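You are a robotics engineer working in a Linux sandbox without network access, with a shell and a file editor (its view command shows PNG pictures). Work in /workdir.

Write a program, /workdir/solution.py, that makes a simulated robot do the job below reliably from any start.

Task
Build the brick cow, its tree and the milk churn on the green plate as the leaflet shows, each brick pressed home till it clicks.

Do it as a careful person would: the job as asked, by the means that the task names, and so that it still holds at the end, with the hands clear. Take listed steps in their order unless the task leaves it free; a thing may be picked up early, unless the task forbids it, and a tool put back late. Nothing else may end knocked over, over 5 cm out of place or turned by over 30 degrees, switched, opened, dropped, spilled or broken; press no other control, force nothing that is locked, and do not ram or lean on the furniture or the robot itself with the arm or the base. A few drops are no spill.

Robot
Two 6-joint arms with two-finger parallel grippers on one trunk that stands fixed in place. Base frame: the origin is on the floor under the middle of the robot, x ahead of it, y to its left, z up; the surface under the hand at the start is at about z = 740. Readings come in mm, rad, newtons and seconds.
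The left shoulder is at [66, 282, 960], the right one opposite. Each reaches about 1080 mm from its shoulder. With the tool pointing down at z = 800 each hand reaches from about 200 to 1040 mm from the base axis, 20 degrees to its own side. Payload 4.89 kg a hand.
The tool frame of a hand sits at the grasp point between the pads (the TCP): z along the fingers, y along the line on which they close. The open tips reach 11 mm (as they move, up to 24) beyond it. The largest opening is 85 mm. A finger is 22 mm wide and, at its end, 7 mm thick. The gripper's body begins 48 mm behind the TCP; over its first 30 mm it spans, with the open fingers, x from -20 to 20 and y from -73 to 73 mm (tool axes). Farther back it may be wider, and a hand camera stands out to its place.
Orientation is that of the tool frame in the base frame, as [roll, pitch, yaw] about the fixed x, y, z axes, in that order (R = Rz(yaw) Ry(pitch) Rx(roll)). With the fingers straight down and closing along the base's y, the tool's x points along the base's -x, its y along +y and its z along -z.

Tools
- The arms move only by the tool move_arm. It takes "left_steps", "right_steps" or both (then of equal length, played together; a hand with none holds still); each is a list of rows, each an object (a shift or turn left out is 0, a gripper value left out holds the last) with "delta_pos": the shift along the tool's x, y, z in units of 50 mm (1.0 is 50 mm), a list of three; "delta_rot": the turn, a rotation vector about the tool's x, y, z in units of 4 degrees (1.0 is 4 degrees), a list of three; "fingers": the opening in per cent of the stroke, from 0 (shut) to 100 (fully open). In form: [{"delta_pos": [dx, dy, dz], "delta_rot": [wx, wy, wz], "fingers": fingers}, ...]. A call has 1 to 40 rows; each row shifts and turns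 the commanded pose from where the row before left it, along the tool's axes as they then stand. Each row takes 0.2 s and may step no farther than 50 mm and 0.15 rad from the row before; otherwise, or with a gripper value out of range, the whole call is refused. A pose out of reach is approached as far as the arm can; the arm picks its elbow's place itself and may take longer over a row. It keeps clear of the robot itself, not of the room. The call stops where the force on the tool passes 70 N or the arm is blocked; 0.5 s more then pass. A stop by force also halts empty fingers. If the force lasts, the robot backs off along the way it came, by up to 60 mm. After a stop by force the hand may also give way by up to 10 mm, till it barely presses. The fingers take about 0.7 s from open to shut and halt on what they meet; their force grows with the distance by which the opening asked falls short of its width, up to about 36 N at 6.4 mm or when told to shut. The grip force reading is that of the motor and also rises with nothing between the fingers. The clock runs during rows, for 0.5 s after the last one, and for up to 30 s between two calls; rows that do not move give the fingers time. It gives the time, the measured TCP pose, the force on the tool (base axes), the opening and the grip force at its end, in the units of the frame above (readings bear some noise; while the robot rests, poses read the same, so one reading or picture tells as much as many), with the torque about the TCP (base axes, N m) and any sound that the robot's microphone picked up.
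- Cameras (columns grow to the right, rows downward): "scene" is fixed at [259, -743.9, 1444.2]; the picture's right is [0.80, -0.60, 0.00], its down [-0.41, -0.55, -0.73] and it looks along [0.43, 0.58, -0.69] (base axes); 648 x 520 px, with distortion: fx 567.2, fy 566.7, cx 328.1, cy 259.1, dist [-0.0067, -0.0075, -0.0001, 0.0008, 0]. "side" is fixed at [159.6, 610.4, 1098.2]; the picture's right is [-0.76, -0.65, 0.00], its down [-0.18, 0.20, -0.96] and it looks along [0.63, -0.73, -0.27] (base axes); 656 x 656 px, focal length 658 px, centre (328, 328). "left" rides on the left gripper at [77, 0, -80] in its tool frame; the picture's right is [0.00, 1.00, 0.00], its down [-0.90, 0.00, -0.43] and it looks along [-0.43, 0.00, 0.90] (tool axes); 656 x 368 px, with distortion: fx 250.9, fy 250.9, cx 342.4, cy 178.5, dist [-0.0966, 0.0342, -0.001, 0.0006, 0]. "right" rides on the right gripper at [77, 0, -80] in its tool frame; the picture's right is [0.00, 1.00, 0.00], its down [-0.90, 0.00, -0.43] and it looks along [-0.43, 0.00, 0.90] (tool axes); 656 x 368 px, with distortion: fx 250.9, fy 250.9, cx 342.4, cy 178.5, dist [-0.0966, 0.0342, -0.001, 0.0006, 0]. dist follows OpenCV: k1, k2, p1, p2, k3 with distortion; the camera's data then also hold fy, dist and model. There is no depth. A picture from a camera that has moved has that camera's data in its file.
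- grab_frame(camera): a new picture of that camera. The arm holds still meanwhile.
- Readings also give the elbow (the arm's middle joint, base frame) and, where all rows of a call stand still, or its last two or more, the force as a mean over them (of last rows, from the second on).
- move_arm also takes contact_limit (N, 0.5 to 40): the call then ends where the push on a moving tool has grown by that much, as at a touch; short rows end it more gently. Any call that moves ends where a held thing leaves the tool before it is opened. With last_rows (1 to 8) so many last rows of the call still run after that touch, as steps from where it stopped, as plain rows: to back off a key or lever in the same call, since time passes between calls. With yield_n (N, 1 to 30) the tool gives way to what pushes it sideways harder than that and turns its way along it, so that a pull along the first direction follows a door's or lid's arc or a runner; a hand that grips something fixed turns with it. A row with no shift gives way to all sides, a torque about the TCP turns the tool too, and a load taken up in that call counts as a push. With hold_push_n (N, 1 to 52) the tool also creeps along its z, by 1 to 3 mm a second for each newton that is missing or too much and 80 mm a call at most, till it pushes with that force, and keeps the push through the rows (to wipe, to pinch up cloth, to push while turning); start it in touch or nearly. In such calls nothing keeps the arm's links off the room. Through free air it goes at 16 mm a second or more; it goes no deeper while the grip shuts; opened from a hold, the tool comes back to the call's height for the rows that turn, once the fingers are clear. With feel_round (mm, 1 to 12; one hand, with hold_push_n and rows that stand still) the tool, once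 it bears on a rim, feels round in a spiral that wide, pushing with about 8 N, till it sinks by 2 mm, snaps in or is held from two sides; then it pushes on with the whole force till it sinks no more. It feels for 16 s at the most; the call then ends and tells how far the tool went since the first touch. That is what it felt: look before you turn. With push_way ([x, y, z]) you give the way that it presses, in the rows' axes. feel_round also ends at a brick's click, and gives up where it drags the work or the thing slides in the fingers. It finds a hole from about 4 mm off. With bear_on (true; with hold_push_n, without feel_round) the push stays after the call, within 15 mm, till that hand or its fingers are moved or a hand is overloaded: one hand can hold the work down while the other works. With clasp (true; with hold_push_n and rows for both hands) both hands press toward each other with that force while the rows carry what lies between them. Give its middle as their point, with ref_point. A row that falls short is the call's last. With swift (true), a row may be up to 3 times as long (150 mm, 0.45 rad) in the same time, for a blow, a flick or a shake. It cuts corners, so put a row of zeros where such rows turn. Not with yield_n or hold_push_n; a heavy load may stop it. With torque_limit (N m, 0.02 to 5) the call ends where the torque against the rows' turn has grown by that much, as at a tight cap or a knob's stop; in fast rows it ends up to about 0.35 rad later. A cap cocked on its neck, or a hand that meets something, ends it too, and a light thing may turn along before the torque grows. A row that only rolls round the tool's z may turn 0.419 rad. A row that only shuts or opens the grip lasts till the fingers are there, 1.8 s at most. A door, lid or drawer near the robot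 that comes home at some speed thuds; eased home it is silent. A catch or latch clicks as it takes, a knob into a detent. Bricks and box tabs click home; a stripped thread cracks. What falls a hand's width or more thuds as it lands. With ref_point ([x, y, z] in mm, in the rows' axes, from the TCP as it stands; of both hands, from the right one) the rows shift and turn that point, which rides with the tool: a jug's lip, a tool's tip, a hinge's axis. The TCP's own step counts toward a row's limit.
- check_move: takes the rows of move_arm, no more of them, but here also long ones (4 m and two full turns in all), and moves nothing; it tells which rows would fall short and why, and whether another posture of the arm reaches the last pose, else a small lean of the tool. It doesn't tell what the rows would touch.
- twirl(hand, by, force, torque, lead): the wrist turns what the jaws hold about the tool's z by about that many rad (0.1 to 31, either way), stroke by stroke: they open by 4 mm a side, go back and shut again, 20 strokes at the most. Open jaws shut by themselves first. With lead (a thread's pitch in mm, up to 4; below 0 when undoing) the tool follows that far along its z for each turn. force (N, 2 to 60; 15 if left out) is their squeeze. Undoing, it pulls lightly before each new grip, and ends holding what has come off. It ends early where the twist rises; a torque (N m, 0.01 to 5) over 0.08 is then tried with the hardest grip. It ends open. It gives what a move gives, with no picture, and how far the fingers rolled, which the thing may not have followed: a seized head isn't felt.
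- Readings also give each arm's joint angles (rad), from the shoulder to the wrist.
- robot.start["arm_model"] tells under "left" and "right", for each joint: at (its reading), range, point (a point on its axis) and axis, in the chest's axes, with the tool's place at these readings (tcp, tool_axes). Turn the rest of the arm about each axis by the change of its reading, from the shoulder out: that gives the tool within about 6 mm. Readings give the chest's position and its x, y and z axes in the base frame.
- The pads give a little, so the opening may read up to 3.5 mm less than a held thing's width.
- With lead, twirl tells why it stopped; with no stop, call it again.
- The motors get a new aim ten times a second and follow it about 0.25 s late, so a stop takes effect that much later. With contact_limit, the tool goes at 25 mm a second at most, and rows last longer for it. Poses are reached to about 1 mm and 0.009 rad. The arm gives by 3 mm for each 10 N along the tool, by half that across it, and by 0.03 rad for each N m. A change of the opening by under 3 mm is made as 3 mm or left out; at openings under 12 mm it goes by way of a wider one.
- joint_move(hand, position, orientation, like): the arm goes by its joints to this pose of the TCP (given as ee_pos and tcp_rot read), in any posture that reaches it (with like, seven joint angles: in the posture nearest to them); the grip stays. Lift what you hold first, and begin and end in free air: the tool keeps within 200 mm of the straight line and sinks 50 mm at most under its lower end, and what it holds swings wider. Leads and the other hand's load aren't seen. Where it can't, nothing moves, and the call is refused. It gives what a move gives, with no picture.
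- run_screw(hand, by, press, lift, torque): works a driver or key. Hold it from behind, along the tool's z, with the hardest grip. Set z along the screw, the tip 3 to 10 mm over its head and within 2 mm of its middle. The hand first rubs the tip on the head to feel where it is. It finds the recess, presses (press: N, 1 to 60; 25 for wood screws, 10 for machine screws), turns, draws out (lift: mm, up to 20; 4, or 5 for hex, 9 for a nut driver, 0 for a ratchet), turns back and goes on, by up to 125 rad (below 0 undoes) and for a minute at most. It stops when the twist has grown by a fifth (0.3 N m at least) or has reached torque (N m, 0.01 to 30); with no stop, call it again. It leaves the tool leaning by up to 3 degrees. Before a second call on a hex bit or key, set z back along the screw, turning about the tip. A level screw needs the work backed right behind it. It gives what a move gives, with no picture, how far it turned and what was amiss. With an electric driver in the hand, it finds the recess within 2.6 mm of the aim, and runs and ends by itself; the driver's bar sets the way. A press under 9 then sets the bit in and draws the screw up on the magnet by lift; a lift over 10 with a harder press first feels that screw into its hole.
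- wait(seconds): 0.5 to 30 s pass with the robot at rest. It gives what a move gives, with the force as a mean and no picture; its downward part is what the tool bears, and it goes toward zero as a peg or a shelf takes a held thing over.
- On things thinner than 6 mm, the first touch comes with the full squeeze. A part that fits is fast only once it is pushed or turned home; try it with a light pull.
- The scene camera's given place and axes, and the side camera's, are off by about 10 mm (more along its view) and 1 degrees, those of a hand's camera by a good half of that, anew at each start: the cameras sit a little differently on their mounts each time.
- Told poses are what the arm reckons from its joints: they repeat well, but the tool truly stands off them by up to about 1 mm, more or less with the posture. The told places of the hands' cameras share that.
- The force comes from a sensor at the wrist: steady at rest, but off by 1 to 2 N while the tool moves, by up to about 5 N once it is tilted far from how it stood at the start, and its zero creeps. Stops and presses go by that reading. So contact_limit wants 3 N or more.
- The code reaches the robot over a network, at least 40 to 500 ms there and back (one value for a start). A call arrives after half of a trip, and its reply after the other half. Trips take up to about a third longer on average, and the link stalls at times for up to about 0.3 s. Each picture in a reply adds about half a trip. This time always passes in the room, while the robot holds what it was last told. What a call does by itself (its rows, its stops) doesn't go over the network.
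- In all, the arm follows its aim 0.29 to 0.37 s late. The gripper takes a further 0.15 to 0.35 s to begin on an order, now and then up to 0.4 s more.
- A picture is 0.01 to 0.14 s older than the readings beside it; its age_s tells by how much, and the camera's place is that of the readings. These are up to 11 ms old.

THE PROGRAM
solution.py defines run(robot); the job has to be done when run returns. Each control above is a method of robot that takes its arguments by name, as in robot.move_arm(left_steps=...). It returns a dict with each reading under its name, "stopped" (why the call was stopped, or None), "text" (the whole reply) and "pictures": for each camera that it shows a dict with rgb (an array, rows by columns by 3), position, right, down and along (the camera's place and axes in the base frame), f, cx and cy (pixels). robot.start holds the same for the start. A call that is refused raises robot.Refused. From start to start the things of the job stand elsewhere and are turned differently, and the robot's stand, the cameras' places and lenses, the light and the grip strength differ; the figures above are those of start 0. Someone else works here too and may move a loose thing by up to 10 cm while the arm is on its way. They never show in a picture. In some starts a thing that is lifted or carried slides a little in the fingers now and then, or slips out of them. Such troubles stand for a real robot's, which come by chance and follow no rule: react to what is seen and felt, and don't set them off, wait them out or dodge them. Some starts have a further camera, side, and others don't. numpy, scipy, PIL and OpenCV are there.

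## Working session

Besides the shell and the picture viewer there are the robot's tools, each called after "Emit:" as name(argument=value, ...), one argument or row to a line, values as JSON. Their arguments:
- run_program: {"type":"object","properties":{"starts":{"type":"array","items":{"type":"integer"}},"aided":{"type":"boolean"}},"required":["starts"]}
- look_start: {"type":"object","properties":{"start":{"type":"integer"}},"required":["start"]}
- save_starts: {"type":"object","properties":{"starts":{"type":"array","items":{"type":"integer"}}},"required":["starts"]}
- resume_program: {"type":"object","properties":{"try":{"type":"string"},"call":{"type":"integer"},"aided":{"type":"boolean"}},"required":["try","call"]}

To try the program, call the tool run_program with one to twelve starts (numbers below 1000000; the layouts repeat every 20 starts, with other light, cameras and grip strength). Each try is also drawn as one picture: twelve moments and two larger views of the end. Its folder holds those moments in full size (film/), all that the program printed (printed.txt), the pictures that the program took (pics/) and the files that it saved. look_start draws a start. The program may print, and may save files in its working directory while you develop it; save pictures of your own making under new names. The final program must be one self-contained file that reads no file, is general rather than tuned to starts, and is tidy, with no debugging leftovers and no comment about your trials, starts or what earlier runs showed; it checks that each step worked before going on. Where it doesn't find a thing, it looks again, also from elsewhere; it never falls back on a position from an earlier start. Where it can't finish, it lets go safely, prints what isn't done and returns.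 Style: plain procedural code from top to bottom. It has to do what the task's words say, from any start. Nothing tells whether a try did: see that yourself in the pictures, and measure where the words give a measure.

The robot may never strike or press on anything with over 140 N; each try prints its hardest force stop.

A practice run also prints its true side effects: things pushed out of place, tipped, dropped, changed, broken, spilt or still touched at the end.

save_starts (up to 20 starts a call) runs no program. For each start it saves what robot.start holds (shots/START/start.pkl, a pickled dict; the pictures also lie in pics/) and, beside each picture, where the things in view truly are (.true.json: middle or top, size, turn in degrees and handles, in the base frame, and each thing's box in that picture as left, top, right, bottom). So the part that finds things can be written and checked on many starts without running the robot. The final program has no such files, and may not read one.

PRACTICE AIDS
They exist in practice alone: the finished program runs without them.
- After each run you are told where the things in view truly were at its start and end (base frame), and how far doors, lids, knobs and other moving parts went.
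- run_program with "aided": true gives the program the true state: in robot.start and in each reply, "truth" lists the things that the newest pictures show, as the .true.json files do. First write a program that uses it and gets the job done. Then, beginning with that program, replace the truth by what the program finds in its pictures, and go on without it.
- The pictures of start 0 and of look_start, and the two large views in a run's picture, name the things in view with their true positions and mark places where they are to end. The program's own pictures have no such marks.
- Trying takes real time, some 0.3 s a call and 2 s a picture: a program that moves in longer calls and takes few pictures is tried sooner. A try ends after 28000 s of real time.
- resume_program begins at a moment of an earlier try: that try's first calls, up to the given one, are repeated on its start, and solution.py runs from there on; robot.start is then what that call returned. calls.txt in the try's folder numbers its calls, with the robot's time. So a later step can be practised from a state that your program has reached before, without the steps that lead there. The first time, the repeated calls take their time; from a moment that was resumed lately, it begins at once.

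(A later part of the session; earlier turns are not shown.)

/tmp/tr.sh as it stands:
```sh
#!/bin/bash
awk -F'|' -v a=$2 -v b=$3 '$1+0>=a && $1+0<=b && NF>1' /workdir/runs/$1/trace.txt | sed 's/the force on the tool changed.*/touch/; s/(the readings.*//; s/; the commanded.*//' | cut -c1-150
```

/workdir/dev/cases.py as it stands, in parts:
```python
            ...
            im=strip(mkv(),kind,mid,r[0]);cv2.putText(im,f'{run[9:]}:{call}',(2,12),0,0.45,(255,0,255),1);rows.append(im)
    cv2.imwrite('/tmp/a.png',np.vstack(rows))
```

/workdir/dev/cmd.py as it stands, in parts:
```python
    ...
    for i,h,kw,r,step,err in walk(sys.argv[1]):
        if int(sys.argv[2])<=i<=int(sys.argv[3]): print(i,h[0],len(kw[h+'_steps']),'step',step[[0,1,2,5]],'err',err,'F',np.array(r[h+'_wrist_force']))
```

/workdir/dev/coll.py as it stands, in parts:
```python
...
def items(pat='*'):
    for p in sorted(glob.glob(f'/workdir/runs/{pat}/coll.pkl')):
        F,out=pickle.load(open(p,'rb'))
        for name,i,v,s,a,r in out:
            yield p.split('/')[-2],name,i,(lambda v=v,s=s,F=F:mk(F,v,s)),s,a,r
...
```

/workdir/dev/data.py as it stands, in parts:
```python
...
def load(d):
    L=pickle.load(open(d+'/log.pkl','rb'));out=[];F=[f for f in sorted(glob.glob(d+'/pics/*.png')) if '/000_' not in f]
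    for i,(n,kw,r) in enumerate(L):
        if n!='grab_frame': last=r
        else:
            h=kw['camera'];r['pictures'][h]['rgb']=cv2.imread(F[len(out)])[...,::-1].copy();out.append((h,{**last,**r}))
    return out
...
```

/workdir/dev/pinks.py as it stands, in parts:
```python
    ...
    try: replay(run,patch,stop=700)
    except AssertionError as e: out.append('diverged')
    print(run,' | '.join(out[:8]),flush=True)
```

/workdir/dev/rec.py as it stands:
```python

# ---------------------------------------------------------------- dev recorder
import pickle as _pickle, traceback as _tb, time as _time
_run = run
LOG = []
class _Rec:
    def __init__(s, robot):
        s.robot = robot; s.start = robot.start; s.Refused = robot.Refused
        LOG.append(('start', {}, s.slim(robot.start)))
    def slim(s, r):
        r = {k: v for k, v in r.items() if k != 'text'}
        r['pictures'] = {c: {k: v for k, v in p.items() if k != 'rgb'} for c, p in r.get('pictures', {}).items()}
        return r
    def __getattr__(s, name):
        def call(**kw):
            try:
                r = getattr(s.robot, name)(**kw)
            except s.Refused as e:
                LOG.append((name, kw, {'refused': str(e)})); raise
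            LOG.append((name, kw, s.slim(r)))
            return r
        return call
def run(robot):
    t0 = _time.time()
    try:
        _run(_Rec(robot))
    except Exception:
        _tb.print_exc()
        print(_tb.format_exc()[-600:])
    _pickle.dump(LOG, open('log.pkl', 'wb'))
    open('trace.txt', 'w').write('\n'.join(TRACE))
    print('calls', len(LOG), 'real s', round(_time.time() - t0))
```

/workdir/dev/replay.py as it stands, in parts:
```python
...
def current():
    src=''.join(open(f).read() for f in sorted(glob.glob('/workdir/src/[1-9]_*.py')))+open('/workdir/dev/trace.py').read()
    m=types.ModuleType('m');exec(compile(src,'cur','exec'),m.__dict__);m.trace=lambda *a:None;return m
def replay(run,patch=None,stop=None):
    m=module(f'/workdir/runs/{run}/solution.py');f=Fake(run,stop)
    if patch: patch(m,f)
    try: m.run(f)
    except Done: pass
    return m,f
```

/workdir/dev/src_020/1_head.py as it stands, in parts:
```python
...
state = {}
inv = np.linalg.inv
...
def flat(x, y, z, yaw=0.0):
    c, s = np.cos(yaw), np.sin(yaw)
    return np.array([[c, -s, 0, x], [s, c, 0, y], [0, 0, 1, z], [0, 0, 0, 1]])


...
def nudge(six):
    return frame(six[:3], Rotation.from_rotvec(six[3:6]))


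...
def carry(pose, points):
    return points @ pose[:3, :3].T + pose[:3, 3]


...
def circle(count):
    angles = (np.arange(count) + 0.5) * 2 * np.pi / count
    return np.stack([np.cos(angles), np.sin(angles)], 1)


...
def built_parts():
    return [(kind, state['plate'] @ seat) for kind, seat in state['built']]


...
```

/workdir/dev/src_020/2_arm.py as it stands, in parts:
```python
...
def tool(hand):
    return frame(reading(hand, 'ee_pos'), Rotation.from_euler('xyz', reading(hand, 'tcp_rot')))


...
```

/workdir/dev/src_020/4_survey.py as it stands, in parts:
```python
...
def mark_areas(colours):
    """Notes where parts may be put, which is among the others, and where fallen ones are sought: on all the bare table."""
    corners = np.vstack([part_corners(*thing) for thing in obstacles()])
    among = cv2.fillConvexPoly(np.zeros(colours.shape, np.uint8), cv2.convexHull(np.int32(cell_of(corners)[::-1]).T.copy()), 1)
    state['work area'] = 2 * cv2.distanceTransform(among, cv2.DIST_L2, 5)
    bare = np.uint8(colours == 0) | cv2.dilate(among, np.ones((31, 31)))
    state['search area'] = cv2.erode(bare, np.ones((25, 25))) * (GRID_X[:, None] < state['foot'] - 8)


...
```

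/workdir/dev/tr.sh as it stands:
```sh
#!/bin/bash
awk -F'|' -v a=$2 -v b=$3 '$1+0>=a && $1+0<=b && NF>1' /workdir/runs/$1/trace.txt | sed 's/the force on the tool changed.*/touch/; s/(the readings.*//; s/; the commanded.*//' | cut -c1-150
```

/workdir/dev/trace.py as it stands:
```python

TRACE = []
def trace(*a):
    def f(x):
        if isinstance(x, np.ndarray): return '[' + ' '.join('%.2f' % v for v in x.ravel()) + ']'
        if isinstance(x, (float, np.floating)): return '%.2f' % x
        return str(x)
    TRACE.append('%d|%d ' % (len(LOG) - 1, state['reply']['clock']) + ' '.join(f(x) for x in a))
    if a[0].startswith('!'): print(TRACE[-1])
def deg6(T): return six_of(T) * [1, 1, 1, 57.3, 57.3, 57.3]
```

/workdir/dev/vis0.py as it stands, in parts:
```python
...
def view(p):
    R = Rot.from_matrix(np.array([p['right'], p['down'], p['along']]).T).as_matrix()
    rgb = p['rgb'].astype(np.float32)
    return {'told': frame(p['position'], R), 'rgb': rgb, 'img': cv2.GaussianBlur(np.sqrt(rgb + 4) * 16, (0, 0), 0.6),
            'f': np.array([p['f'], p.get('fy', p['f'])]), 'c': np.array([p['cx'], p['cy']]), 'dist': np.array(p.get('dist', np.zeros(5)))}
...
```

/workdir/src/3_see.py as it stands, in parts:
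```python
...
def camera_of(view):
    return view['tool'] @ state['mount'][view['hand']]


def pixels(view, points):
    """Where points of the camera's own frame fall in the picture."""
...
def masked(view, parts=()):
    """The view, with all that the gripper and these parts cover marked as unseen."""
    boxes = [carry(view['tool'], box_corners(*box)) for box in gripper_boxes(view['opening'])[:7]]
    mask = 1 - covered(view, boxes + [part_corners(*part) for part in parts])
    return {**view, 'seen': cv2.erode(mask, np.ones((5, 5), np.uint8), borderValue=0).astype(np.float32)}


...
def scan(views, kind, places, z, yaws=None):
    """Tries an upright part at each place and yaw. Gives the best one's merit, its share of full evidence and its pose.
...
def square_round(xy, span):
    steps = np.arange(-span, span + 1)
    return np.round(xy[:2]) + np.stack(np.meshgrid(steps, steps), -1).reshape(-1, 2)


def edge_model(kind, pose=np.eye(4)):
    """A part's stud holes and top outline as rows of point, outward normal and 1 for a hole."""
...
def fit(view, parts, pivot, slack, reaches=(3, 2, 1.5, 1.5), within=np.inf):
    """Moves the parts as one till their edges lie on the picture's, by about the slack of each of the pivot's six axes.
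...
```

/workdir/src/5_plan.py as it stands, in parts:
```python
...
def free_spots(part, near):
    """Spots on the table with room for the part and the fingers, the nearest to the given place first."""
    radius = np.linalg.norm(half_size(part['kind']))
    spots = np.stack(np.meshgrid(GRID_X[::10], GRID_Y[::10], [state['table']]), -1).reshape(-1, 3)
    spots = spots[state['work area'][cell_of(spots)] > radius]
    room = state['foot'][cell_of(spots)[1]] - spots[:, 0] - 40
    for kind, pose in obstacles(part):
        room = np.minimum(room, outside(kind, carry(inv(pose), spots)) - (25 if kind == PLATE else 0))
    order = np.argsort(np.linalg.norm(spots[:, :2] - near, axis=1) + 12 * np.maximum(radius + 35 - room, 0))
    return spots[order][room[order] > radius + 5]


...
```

```bash
cd /workdir && cat > dev/seats.py <<'E'
# collects (state, view, seat) at every sight_seat of a run, with the outcome of the first press
import sys,glob,pickle,copy,numpy as np
sys.path.insert(0,'/workdir/dev')
from replay import *
for run in sys.argv[1:]:
    out=[]
    def patch(m,f):
        old=m.sight_seat; oldp=m.press; oldl=m.line_up; olds=m.sight_part
        def sight_seat(view,seat):
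            st=copy.deepcopy({k:m.state[k] for k in ('plate','built','held','mount','table')})
            r=old(view,seat)
            v={k:(x.astype(np.float16) if k=='image' else x.astype(np.uint8) if k=='seen' else x) for k,x in view.items()}
            out.append({'call':f.i,'state':st,'view':v,'seat':seat,'pose':r,'plate':m.state['plate'],'n':len(m.state['built'])})
            return r
        def press(hand,force,lean=(0,0)):
            first=m.state['held'] is not None
            if first: out[-1]['hover']=m.tool(hand); a=f.i
            r=oldp(hand,force,lean)
            if first: out[-1]['press']=[(l[2][hand+'_ee_pos'],l[2][hand+'_wrist_force'],l[2].get('heard')) for l in f.L[a:f.i+1]]
            return r
        m.sight_seat=sight_seat; m.press=press
    try: replay(run,patch)
    except AssertionError as e: print('diverged')
    pickle.dump(out,open(f'/tmp/seats_{run}.pkl','wb')); print(run,len(out),flush=True)
E
(python3 dev/seats.py 021_start4{0,1,2,3,4,5} > /tmp/p1.txt 2>&1 &  python3 dev/seats.py 021_start4{6,7,8,9} 021_start50 > /tmp/p2.txt 2>&1; wait); cat /tmp/p1.txt /tmp/p2.txt | grep -v cow; df -h /tmp | tail -1
```

```text
021_start40 20
021_start41 20
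021_start42 20
021_start43 20
021_start44 20
021_start45 20
021_start46 22
021_start47 21
021_start48 21
021_start49 20
021_start50 20
/dev/vda        252G  6.2G   75G   8% /
```

```bash
cd /workdir && cat > /tmp/lime.py <<'E'
import sys,glob,pickle,numpy as np,cv2
sys.path.insert(0,'/workdir/dev')
from replay import *
m=current(); ims=[]
for f in sorted(glob.glob('/tmp/seats_021*.pkl')):
    for d in pickle.load(open(f,'rb')):
        if d['n'] not in (18,) or d['pose'] is None or 'press' not in d: continue
        m.state.update(d['state']); m.state['plate']=d['plate']
        v={**d['view'],'image':d['view']['image'].astype(np.float32)}
        held=m.state['held']; v=m.masked(v,[(held['kind'],v['tool']@held['grip'])])
        kind,pose=m.built_parts()[-1]
        piv=pose@m.flat(0,0,23.7)
        six,ag=m.fit(v,[(kind,pose)],piv,(3,3,0,0,0,0.1),(3,2,1.5,1.5))
        used=(m.inv(pose)@d['pose'])[:2,3]
        hov=(m.inv(pose)@d['hover']@held['grip'])[:2,3]
        P=d['press']; h=[round(7-(P[0][0][2]-p[0][2]),1) for p in P[1:4]]
        print(f[-6:-4],d['n'],'free',m.deg6(m.nudge(six))[[0,1,5]].round(2),round(ag,2),'used',used.round(2),'hover-free',(hov-six[:2]).round(2),h,'click' if any(p[2] for p in P) else 'MISS')
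        uv=m.pixels(v,m.carry(m.inv(m.camera_of(v)),piv[:3,3])).astype(int)
        im=np.clip((v['image']/16)**2-4,0,255)[uv[1]-45:uv[1]+45,uv[0]-50:uv[0]+50]
        im=cv2.resize(np.uint8(np.clip(im*1.6,0,255))[...,::-1],None,fx=3,fy=3,interpolation=cv2.INTER_CUBIC).copy()
        for p in m.pixels(v,m.carry(m.inv(m.camera_of(v)),m.edge_model(kind,piv@m.nudge(six)@m.inv(piv)@pose)[:,:3])):
            cv2.circle(im,tuple(np.int32(((p-uv+(50,45))+.5)*3-.5)),1,(0,255,255),-1)
        cv2.putText(im,f[-6:-4],(3,14),0,0.5,(255,0,255),1); ims.append(im)
while len(ims)%5: ims.append(0*ims[0])
cv2.imwrite('/tmp/a.png',np.vstack([np.hstack(ims[i:i+5]) for i in range(0,len(ims),5)]))
E
python3 /tmp/lime.py
```

```text
40 18 free [0. 0. 0.] 0.0 used [-0.42  0.14] hover-free [-0.39  0.22] [2.7, 2.4, 1.9] click
41 18 free [0. 0. 0.] 0.0 used [-0.01  0.01] hover-free [-0.09 -0.36] [3.7, 3.4, 1.5] click
42 18 free [0. 0. 0.] 0.0 used [0.07 0.38] hover-free [0.3  0.43] [3.7, 3.3, 1.2] click
43 18 free [ 0.08 -0.01  0.32] 0.89 used [-0.01 -0.01] hover-free [-0.05  0.26] [3.4, 3.2, 2.8] click
44 18 free [0. 0. 0.] 0.0 used [ 0.34 -0.49] hover-free [ 0.18 -0.35] [3.9, 3.9, 3.9] MISS
45 18 free [0.05 0.06 0.2 ] 0.88 used [ 0.01 -0.01] hover-free [0.12 0.09] [3.9, 3.7, 3.4] click
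46 18 free [0. 0. 0.] 0.0 used [-0.1  -0.12] hover-free [ 0.12 -0.38] [3.1, 3.1, 3.0] MISS
46 18 free [0. 0. 0.] 0.0 used [-0.3  -0.38] hover-free [ 0.04 -0.39] [2.9, 2.9, 2.9] MISS
46 18 free [0. 0. 0.] 0.0 used [-0.24 -0.21] hover-free [ 0.71 -0.45] [2.3, 2.0, 0.5] click
47 18 free [0. 0. 0.] 0.0 used [0.13 0.51] hover-free [-0.13  0.3 ] [4.4, 4.4, 4.2] MISS
47 18 free [0. 0. 0.] 0.0 used [0.05 0.37] hover-free [0.31 0.54] [4.2, 3.8, 0.8] click
48 18 free [-0.1 -0.1 -0. ] 0.84 used [-0.02 -0.01] hover-free [ 0.22 -0.13] [3.2, 3.0, 2.4] click
49 18 free [0. 0. 0.] 0.0 used [-0.29  0.14] hover-free [-0.29 -0.11] [3.2, 3.0, 0.9] click
50 18 free [0.1  0.   0.35] 0.88 used [0.01 0.01] hover-free [-0.34 -0.05] [2.7, 2.4, 0.7] click
```

View /tmp/a.png

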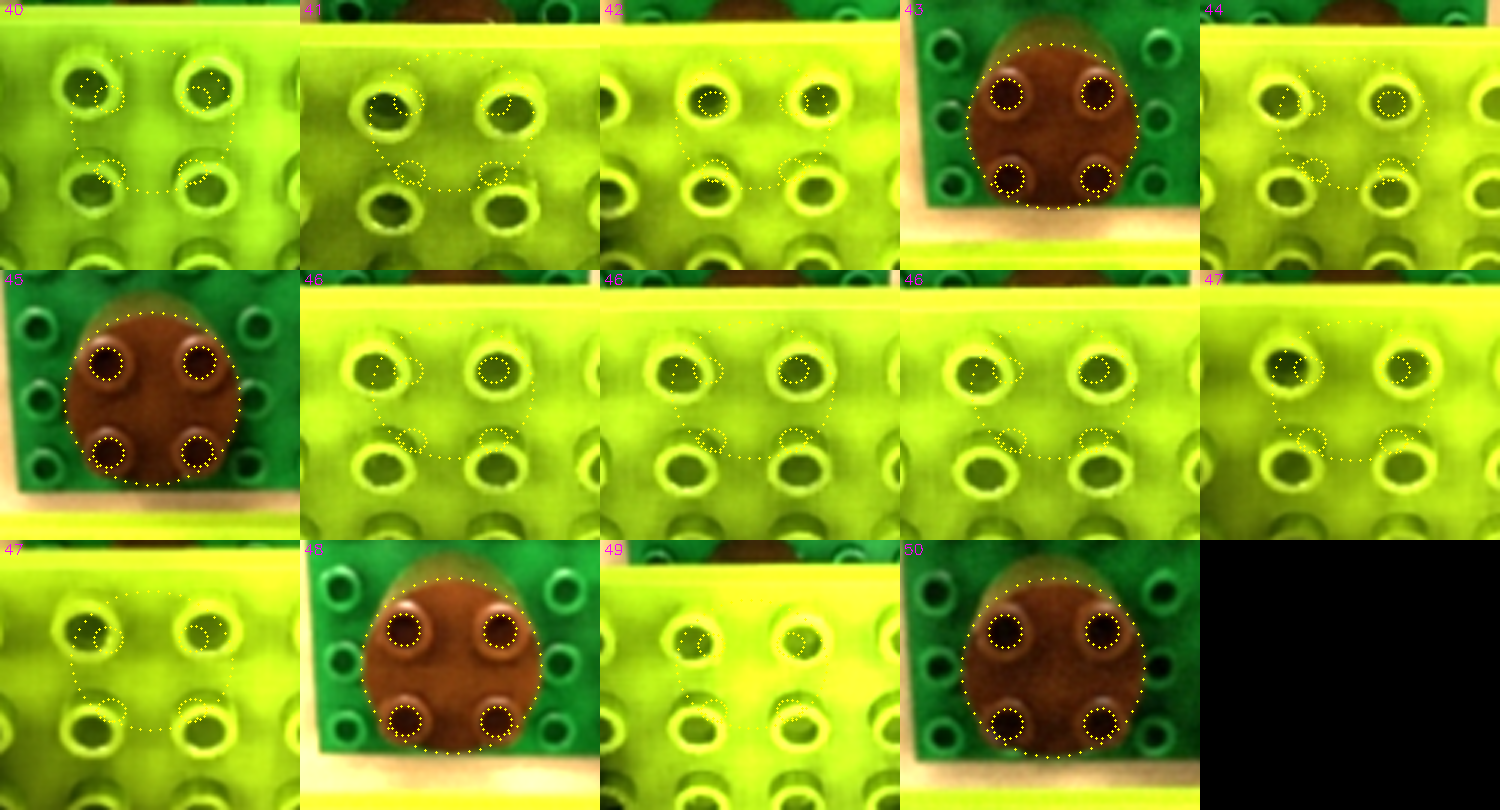

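```bash
cd /workdir && for r in 021_start44 021_start50 021_start51; do echo == $r; a=$(grep "reply.*pop" runs/$r/trace.txt | head -1 | cut -d'|' -f1); dev/tr.sh $r $((a-22)) $((a+1)) | grep -v "rim \|sight " | cut -c1-130;  dev/tr.sh $r $((a+2)) $((a+75)) | grep -A1 "reply\|!" | grep -v "^--" | cut -c1-110 | head -12; done
```

```text
== 021_start44
389|591 hover [0.35 -0.25 7.00 -0.07 -0.06 -0.04] 0.44 0.00
391|594 hover [-0.00 0.23 6.80 -0.14 -0.06 0.25] 0.27 0.24
392|595  press 6.00 h 2.90 F 4.50 side [0.03 0.71] xy [-0.07 0.13]
393|596  press 8.00 h 2.50 F 9.00 side [0.70 3.20] xy [0.02 -0.37]
394|597  press 10.00 h 2.30 F 10.60 side [1.56 1.09] xy [-0.07 -0.07]
395|599 reply click None
395|599  press 12.00 h -0.30 F 9.90 side [2.68 1.96] xy [-0.19 -0.37]
398|603 PLAN 13 yellow round right direct 0.39 at [531.00 -296.00] grasp [0.00 0.00 -90.01] tilt 0.00
404|613 gripped 15.60 41.60 off [0.21 -0.00 0.06 -0.16 0.14 0.13] seen [0.32 0.03 -0.00] 0.95 free [0.54 0.27 -1.69]
407|619 held dx -0.06 [0.11 -0.00] 0.86 free [0.57 0.18 -1.84]
407|619 plate [-0.57 -0.22 -0.36 0.03 0.24 -0.09] fit 0.98
407|619 seat [-0.00 0.03 0.03] 1.00
410|623 hover [0.06 -0.20 7.68 0.00 0.13 -0.07] 0.20 0.00
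411|624 reply pop None
411|624  press 6.00 h 2.44 F 3.80 side [-0.94 -1.87] xy [0.17 -0.02]
423|639 reply click None
423|639  press 12.00 h 0.09 F 11.70 side [-0.57 2.05] xy [0.13 -0.03]
425|642 !firm up {'click': 14, 'pop': 1} 1
428|645 plate [-0.15 -0.33 0.18 -0.03 0.02 0.03] fit 0.90
441|661 !firm up {'click': 14, 'pop': 1} 1
441|661 !no click yellow round
444|664 plate [0.75 0.05 -0.42 0.08 -0.07 -0.01] fit 0.94
448|670 reply click None
448|670  press 8.00 h 0.63 F 4.30 side [0.71 0.40] xy [-0.01 -0.36]
465|698 reply click None
465|698  press 10.00 h -0.47 F 6.10 side [-0.86 2.34] xy [0.05 0.08]
484|732 reply click None
== 021_start50
168|229 hover [0.37 -0.33 6.74 -0.01 0.08 0.02] 0.50 0.00
170|231 hover [-0.28 0.18 7.04 0.05 0.08 -0.20] 0.37 0.00
171|233  press 6.00 h 2.82 F 5.00 side [-0.51 -1.75] xy [0.04 0.07]
172|234  press 8.00 h 2.42 F 8.40 side [-0.22 -2.70] xy [0.05 0.17]
173|235 reply click None
173|235  press 10.00 h -0.18 F 7.80 side [-0.11 -2.61] xy [0.15 0.26]
176|239 PLAN 4 white 2x6 right direct 0.31 at [465.00 41.00] grasp [0.00 0.00 180.01] tilt 0.00
182|247 gripped 31.60 32.00 off [0.26 -0.05 0.23 -0.24 -0.32 0.08] seen [0.14 0.03 -0.13] 0.93 free [-0.12 0.36 0.11]
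185|253 held dx 0.05 [0.09 0.04] 0.93 free [0.22 0.03 -0.18]
185|253 plate [0.22 -0.07 -0.21 0.08 -0.09 -0.01] fit 0.89
185|253 seat [-0.02 0.00 -0.03] 0.87
188|257 hover [-0.05 0.08 7.29 0.15 0.03 -0.12] 0.17 0.00
189|258 reply pop None
189|258  press 6.00 h 3.55 F 6.10 side [-0.09 -0.89] xy [-0.02 0.09]
199|272 reply click None
199|272  press 8.00 h 3.06 F 8.60 side [0.96 -2.25] xy [0.25 0.23]
201|274 !firm up {'click': 5, 'pop': 1} 1
204|277 plate [0.07 0.24 0.40 -0.30 0.18 -0.03] fit 0.80
217|291 !firm up {'click': 5, 'pop': 1} 1
217|291 !no click white 2x6
220|294 plate [0.11 -0.53 0.14 0.07 -0.41 0.19] fit 0.83
228|303 reply click None
228|303  press 16.00 h -0.04 F 19.60 side [1.86 -4.78] xy [0.54 0.42]
247|328 reply click None
247|328  press 10.00 h 0.32 F 7.50 side [-0.28 -0.08] xy [-0.09 -0.01]
== 021_start51
1091|1722 hover [-0.18 0.14 6.48 0.05 -0.08 -0.35] 0.29 0.00
1092|1724  press 6.00 h 3.44 F 4.90 side [-1.34 0.80] xy [-0.12 -0.36]
1093|1725  press 8.00 h 3.24 F 9.00 side [-1.96 1.75] xy [-0.02 -0.37]
1094|1726  press 10.00 h 0.94 F 9.10 side [-1.53 2.12] xy [0.06 -0.58]
1095|1727 reply click None
1095|1727  press 12.00 h 0.14 F 11.50 side [-0.70 1.06] xy [-0.05 -0.57]
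1098|1731 PLAN 17 brown round right direct 1.24 at [597.00 111.00] grasp [0.00 0.00 60.00] tilt 0.00
1104|1743 gripped 31.50 30.20 off [-0.02 -0.66 -0.26 0.02 -0.18 -0.15] seen [-0.16 0.03 -0.52] 0.93 free [-0.20 0.03 0.05]
1107|1752 held dx -0.10 [-0.05 0.24] 0.94 free [0.58 -0.74 -0.77]
1107|1752 plate [-0.56 0.42 -0.05 0.01 0.07 -0.13] fit 0.99
1107|1752 seat [-0.04 0.05 0.05] 0.96
1110|1756 hover [0.36 -0.11 7.56 0.03 -0.12 -0.07] 0.39 0.00
1111|1757  press 6.00 h 3.08 F 4.90 side [-0.88 0.16] xy [0.11 -0.37]
1112|1759 reply pop None
1112|1759  press 8.00 h 2.68 F 8.60 side [-1.30 1.40] xy [0.20 -0.57]
1132|1787 !firm up {'click': 17, 'pop': 1} 2
1135|1789 plate [0.08 -0.40 0.70 0.12 0.32 0.14] fit 0.89
1141|1797 reply click, click None
1141|1797  press 12.00 h 0.13 F 11.10 side [-1.13 1.62] xy [0.47 -0.11]
1143|1799 !firm up {'click': 19, 'pop': 1} 0
1143|1799 PLAN 18 lime 4x4 plate right direct 0.02 at [503.00 -255.00] grasp [0.00 0.00 -90.01] tilt 0.00
1159|1828 reply click None
1159|1828  press 10.00 h 0.62 F 9.70 side [-0.78 1.77] xy [0.03 -0.40]
1179|1863 reply click None
1179|1863  press 12.00 h -0.70 F 11.50 side [-1.99 2.80] xy [0.12 -0.63]
```

```bash
cd /workdir && dev/tr.sh 021_start51 0 185 | cut -c1-175; dev/tr.sh 021_start51 440 850 | grep "PLAN\|!\|stock" | cut -c1-150; python3 - <<'E'
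import json,glob
for f in glob.glob('/workdir/shots/11/pics/*true.json')[:1]+glob.glob('/workdir/shots/11/*true.json')[:1]:
    print(f)
E
```

```text
66|74 calibrated left [6.48 -3.94 4.82 -0.31 0.24 -0.38] plate [585.71 -73.05 740.45 -0.10 -0.18 92.72] worst [0.18 0.09 0.19 0.09 0.08 0.11 0.14]
81|99 calibrated right [-5.76 0.47 -5.39 -0.21 0.20 0.09] plate [586.02 -72.55 739.92 -0.03 -0.14 92.69] worst [0.30 0.25 0.18 0.17 0.22 0.12 0.33]
81|99 stock 20 20 of 20 []
81|99 PLAN 0 black 2x2 right direct 0.35 at [453.00 -99.00] grasp [0.00 0.00 0.00] tilt 0.00
83|122 sight black 2x2 scan 0.72 fit 0.93 moved [0.31 0.25 -0.35 -0.12]
88|130 !search [453.00 -99.00]
100|141 stock 14 19 of 20 ['white 2x2']
100|141 !voted white 2x2 [608.00 226.00 744.18] 4.08
113|167 !lying white 2x2 [600.00 214.00 756.18] 8.71 misfit 20.13 centre [599.41 216.81 752.83] up [-0.36 -0.06 -0.93] x [0.62 0.73 -0.29]
113|167 !righting left width 31.80 approach [0.39 0.61 -0.69] release [-0.35 -0.36 -0.87] up [-0.70 -0.71 0.04] at [619.42 209.41 756.07]
116|174 reached [0.58 0.32 0.19 -0.04 -0.11 0.10]
117|176 pinched 33.30
120|184 reply None stopped in row 13 (left hand): touch
120|184 set down [0.59 0.22 -0.26 0.08 0.21 -0.02] [-1.80 0.40 -0.20]
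135|202 stock 13 19 of 20 ['white 2x2']
135|202 !voted white 2x2 [616.00 206.00 756.18] 3.43
147|223 !lying white 2x2 [612.00 206.00 764.18] 7.73 misfit 16.59 centre [616.53 209.52 753.48] up [0.96 -0.28 -0.07] x [0.29 0.96 0.04]
147|223 !righting left width 31.80 approach [-0.67 0.23 -0.71] release [0.33 -0.63 -0.71] up [0.03 -0.06 1.00] at [625.95 198.58 741.25]
150|233 reached [-0.59 0.21 -0.38 0.23 0.02 0.04]
151|235 pinched 23.10
154|244 reply None stopped in row 12 (left hand): touch
154|244 set down [-4.30 0.09 -4.55 -0.13 0.31 0.08] [0.20 2.00 -1.30]
169|260 stock 13 19 of 20 ['white 2x2']
169|260 !voted white 2x2 [624.00 202.00 756.18] 3.43
181|281 !lying white 2x2 [624.00 202.00 764.18] 7.72 misfit 18.72 centre [622.57 205.65 754.96] up [-0.92 -0.35 -0.18] x [-0.16 -0.09 0.98]
181|281 !righting left width 31.80 approach [0.65 0.27 -0.71] release [-0.28 -0.65 -0.71] up [-0.07 -0.16 0.98] at [636.00 200.67 743.01]
184|289 reached [0.27 0.13 0.98 0.14 -0.18 -0.04]
185|290 pinched 31.50
451|770 stock 13 19 of 20 ['white 2x2']
451|770 PLAN 0 black 2x2 left direct 0.39 at [751.00 23.00] grasp [0.00 0.00 -90.01] tilt 0.00
471|799 PLAN 1 black 2x2 left direct 0.44 at [484.00 -8.00] grasp [0.00 0.00 0.00] tilt 0.00
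490|825 PLAN 2 white 2x2 left direct 0.36 at [488.00 462.00] grasp [0.00 0.00 0.00] tilt 0.00
511|858 PLAN 3 white 2x2 left direct 0.36 at [507.00 126.00] grasp [0.00 0.00 -90.01] tilt 0.00
532|887 PLAN 4 white 2x6 left direct 0.26 at [537.00 248.00] grasp [0.00 0.00 180.01] tilt 0.00
557|924 PLAN 5 brown 2x2 left direct 0.41 at [551.00 391.00] grasp [0.00 0.00 0.00] tilt 0.00
576|956 !no plan white 2x2
628|1015 stock 13 13 of 14 ['grey round']
628|1015 !voted grey round [1104.00 -414.00 744.18] 2.91
641|1047 !lying grey round [1116.00 -414.00 780.18] 0.37 misfit 81.14 centre [943.53 -282.90 764.07] up [1.00 0.02 0.02] x [-0.02 1.00 -0.01]
692|1105 stock 13 13 of 14 ['grey round']
692|1105 !voted grey round [1104.00 -414.00 744.18] 2.92
705|1139 !lying grey round [1116.00 -414.00 780.18] 0.23 misfit 52.51 centre [554.76 -89.37 758.59] up [-0.38 0.67 0.63] x [-0.92 -0.32 -0.22]
756|1193 stock 13 13 of 14 ['grey round']
756|1193 !voted grey round [628.00 222.00 752.18] 4.12
768|1223 !lying grey round [628.00 222.00 752.18] 2.79 misfit 9.90 centre [631.61 219.28 752.99] up [0.15 -0.02 -0.99] x [0.98 0.11 0.15]
768|1223 !righting left width 32.12 approach [-0.71 0.00 -0.71] release [0.50 -0.00 -0.87] up [0.99 -0.02 -0.11] at [617.08 210.18 758.08]
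790|1258 stock 7 13 of 14 ['grey round']
790|1258 !voted grey round [624.00 210.00 756.18] 3.46
802|1279 !lying grey round [620.00 214.00 764.18] 7.77 misfit 9.08 centre [623.65 212.34 755.90] up [1.00 0.02 0.09] x [-0.09 -0.04 1.00]
802|1279 !righting left width 31.58 approach [-0.71 -0.01 -0.71] release [0.48 0.52 -0.71] up [-0.06 -0.06 1.00] at [630.05 220.76 741.57]
824|1315 stock 8 14 of 14 []
824|1315 PLAN 6 white 2x2 right direct 1.08 at [670.00 -301.00] grasp [0.00 0.00 0.00] tilt 0.00
844|1346 PLAN 7 brown 2x3 right direct 0.95 at [468.00 239.00] grasp [8.00 -0.00 180.01] tilt 0.00
/workdir/shots/11/pics/000_side.true.json
```

```bash
cd /workdir && cat > dev/stocks.py <<'E'
# collects the views of every take_stock / sight_part / find_fallen of a run
import sys,glob,pickle,copy,numpy as np
sys.path.insert(0,'/workdir/dev')
from replay import *
def slim(v): return {k:(x.astype(np.float16) if k=='image' else x.astype(np.uint8) if k=='seen' else x) for k,x in v.items()}
for run in sys.argv[1:]:
    out=[]
    def patch(m,f):
        keys=('plate','built','mount','table','loose','foot','search area','work area','busy')
        def st(): return copy.deepcopy({k:m.state.get(k) for k in keys})
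        old=m.take_stock; olds=m.sight_part; oldl=m.look; oldp=m.lying_pose
        last=[None]
        def look(hand): last[0]=oldl(hand); return last[0]
        def take_stock(views):
            s=st(); old(views); out.append({'what':'stock','call':f.i,'state':s,'views':[slim(v) for v in views],'after':st()})
        def sight_part(plan,opening):
            s=st(); p=copy.deepcopy(plan['part']); r=olds(plan,opening)
            out.append({'what':'sight','call':f.i,'state':s,'views':[slim(last[0])],'part':p,'ok':r,'pose':plan['part']['pose']}); return r
        def lying_pose(views,kind,middle):
            r=oldp(views,kind,middle); out.append({'what':'lying','call':f.i,'state':st(),'views':[slim(v) for v in views],'kind':kind,'middle':middle,'result':r}); return r
        m.take_stock=take_stock; m.sight_part=sight_part; m.look=look; m.lying_pose=lying_pose
    try: replay(run,patch)
    except AssertionError as e: print('diverged')
    pickle.dump(out,open(f'/tmp/stocks_{run}.pkl','wb')); print(run,len(out),flush=True)
E
(python3 dev/stocks.py 021_start4{0,1,2,3,4,5} > /tmp/p1.txt 2>&1 &  python3 dev/stocks.py 021_start4{6,7,8,9} 021_start5{0,1} > /tmp/p2.txt 2>&1; wait); cat /tmp/p1.txt /tmp/p2.txt | grep -v cow | tr '\n' ' '
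cat > /tmp/rivals.py <<'E'
import sys,glob,pickle,numpy as np,cv2
sys.path.insert(0,'/workdir/dev')
from replay import *
m=current()
def fat(v): return {**v,'image':v['image'].astype(np.float32),'seen':v['seen'].astype(np.float32)}
R={'white 2x2':'grey round','grey round':'white 2x2','brown 2x2':'brown round','brown round':'brown 2x2','white 2x4':'white 2x4 plate','white 2x4 plate':'white 2x4'}
S={k:[] for k in R};C={k:[] for k in R}
for f in sorted(glob.glob('/tmp/stocks_021*.pkl')):
    D=pickle.load(open(f,'rb'))
    d=D[0]; m.state.update(d['after']); V=[fat(v) for v in d['views']]
    for p in d['after']['loose']:
        if p['kind'] in R:
            a,b=(m.scan(V,k,m.square_round(p['pose'][:2,3],6),m.state['table'])[0] for k in (p['kind'],R[p['kind']]))
            S[p['kind']].append(b/a)
    for d in D:
        if d['what']=='sight' and d['ok'] and d['part']['kind'] in R:
            m.state.update(d['state']); V=[fat(v) for v in d['views']]; k0=d['part']['kind']
            a,b=(m.scan(V,k,m.square_round(d['pose'][:2,3],12),d['pose'][2,3])[0] for k in (k0,R[k0]))
            C[k0].append(b/a)
for k in R: print(k,'survey',np.percentile(S[k],[50,90,100]).round(2),'close',np.percentile(C[k],[50,90,100]).round(2))
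E
python3 /tmp/rivals.py
```

```text
021_start40 24 021_start41 28 021_start42 29 021_start43 25 021_start44 25 021_start45 30 021_start46 26 021_start47 27 021_start48 32 021_start49 21 021_start50 23 021_start51 52 white 2x2 survey [0.62 0.67 0.74] close [0.62 0.68 0.76]
grey round survey [0.58 0.65 0.73] close [0.64 0.72 0.74]
brown 2x2 survey [0.69 0.73 0.77] close [0.63 0.68 0.74]
brown round survey [0.57 0.62 0.65] close [0.51 0.55 0.6 ]
white 2x4 survey [0.06 0.17 0.25] close [0.13 0.15 0.16]
white 2x4 plate survey [0.09 0.24 0.4 ] close [0.21 0.31 0.41]
```

```bash
cd /workdir && wc -l src/*.py && cat build.sh
```

```text
  230 src/1_head.py
  140 src/2_arm.py
  342 src/3_see.py
  121 src/4_survey.py
  188 src/5_plan.py
  290 src/6_act.py
  249 src/7_fallen.py
   78 src/8_main.py
 1638 total
#!/bin/bash
cd /workdir
if [ "$1" = final ]; then cat src/[1-9]_*.py | grep -v '# DEV$' > solution.py
else (cat src/[1-9]_*.py dev/trace.py dev/rec.py; [ -n "$2" ] && cat "$2") > solution.py; fi
python3 -m py_compile solution.py && wc -l solution.py
```

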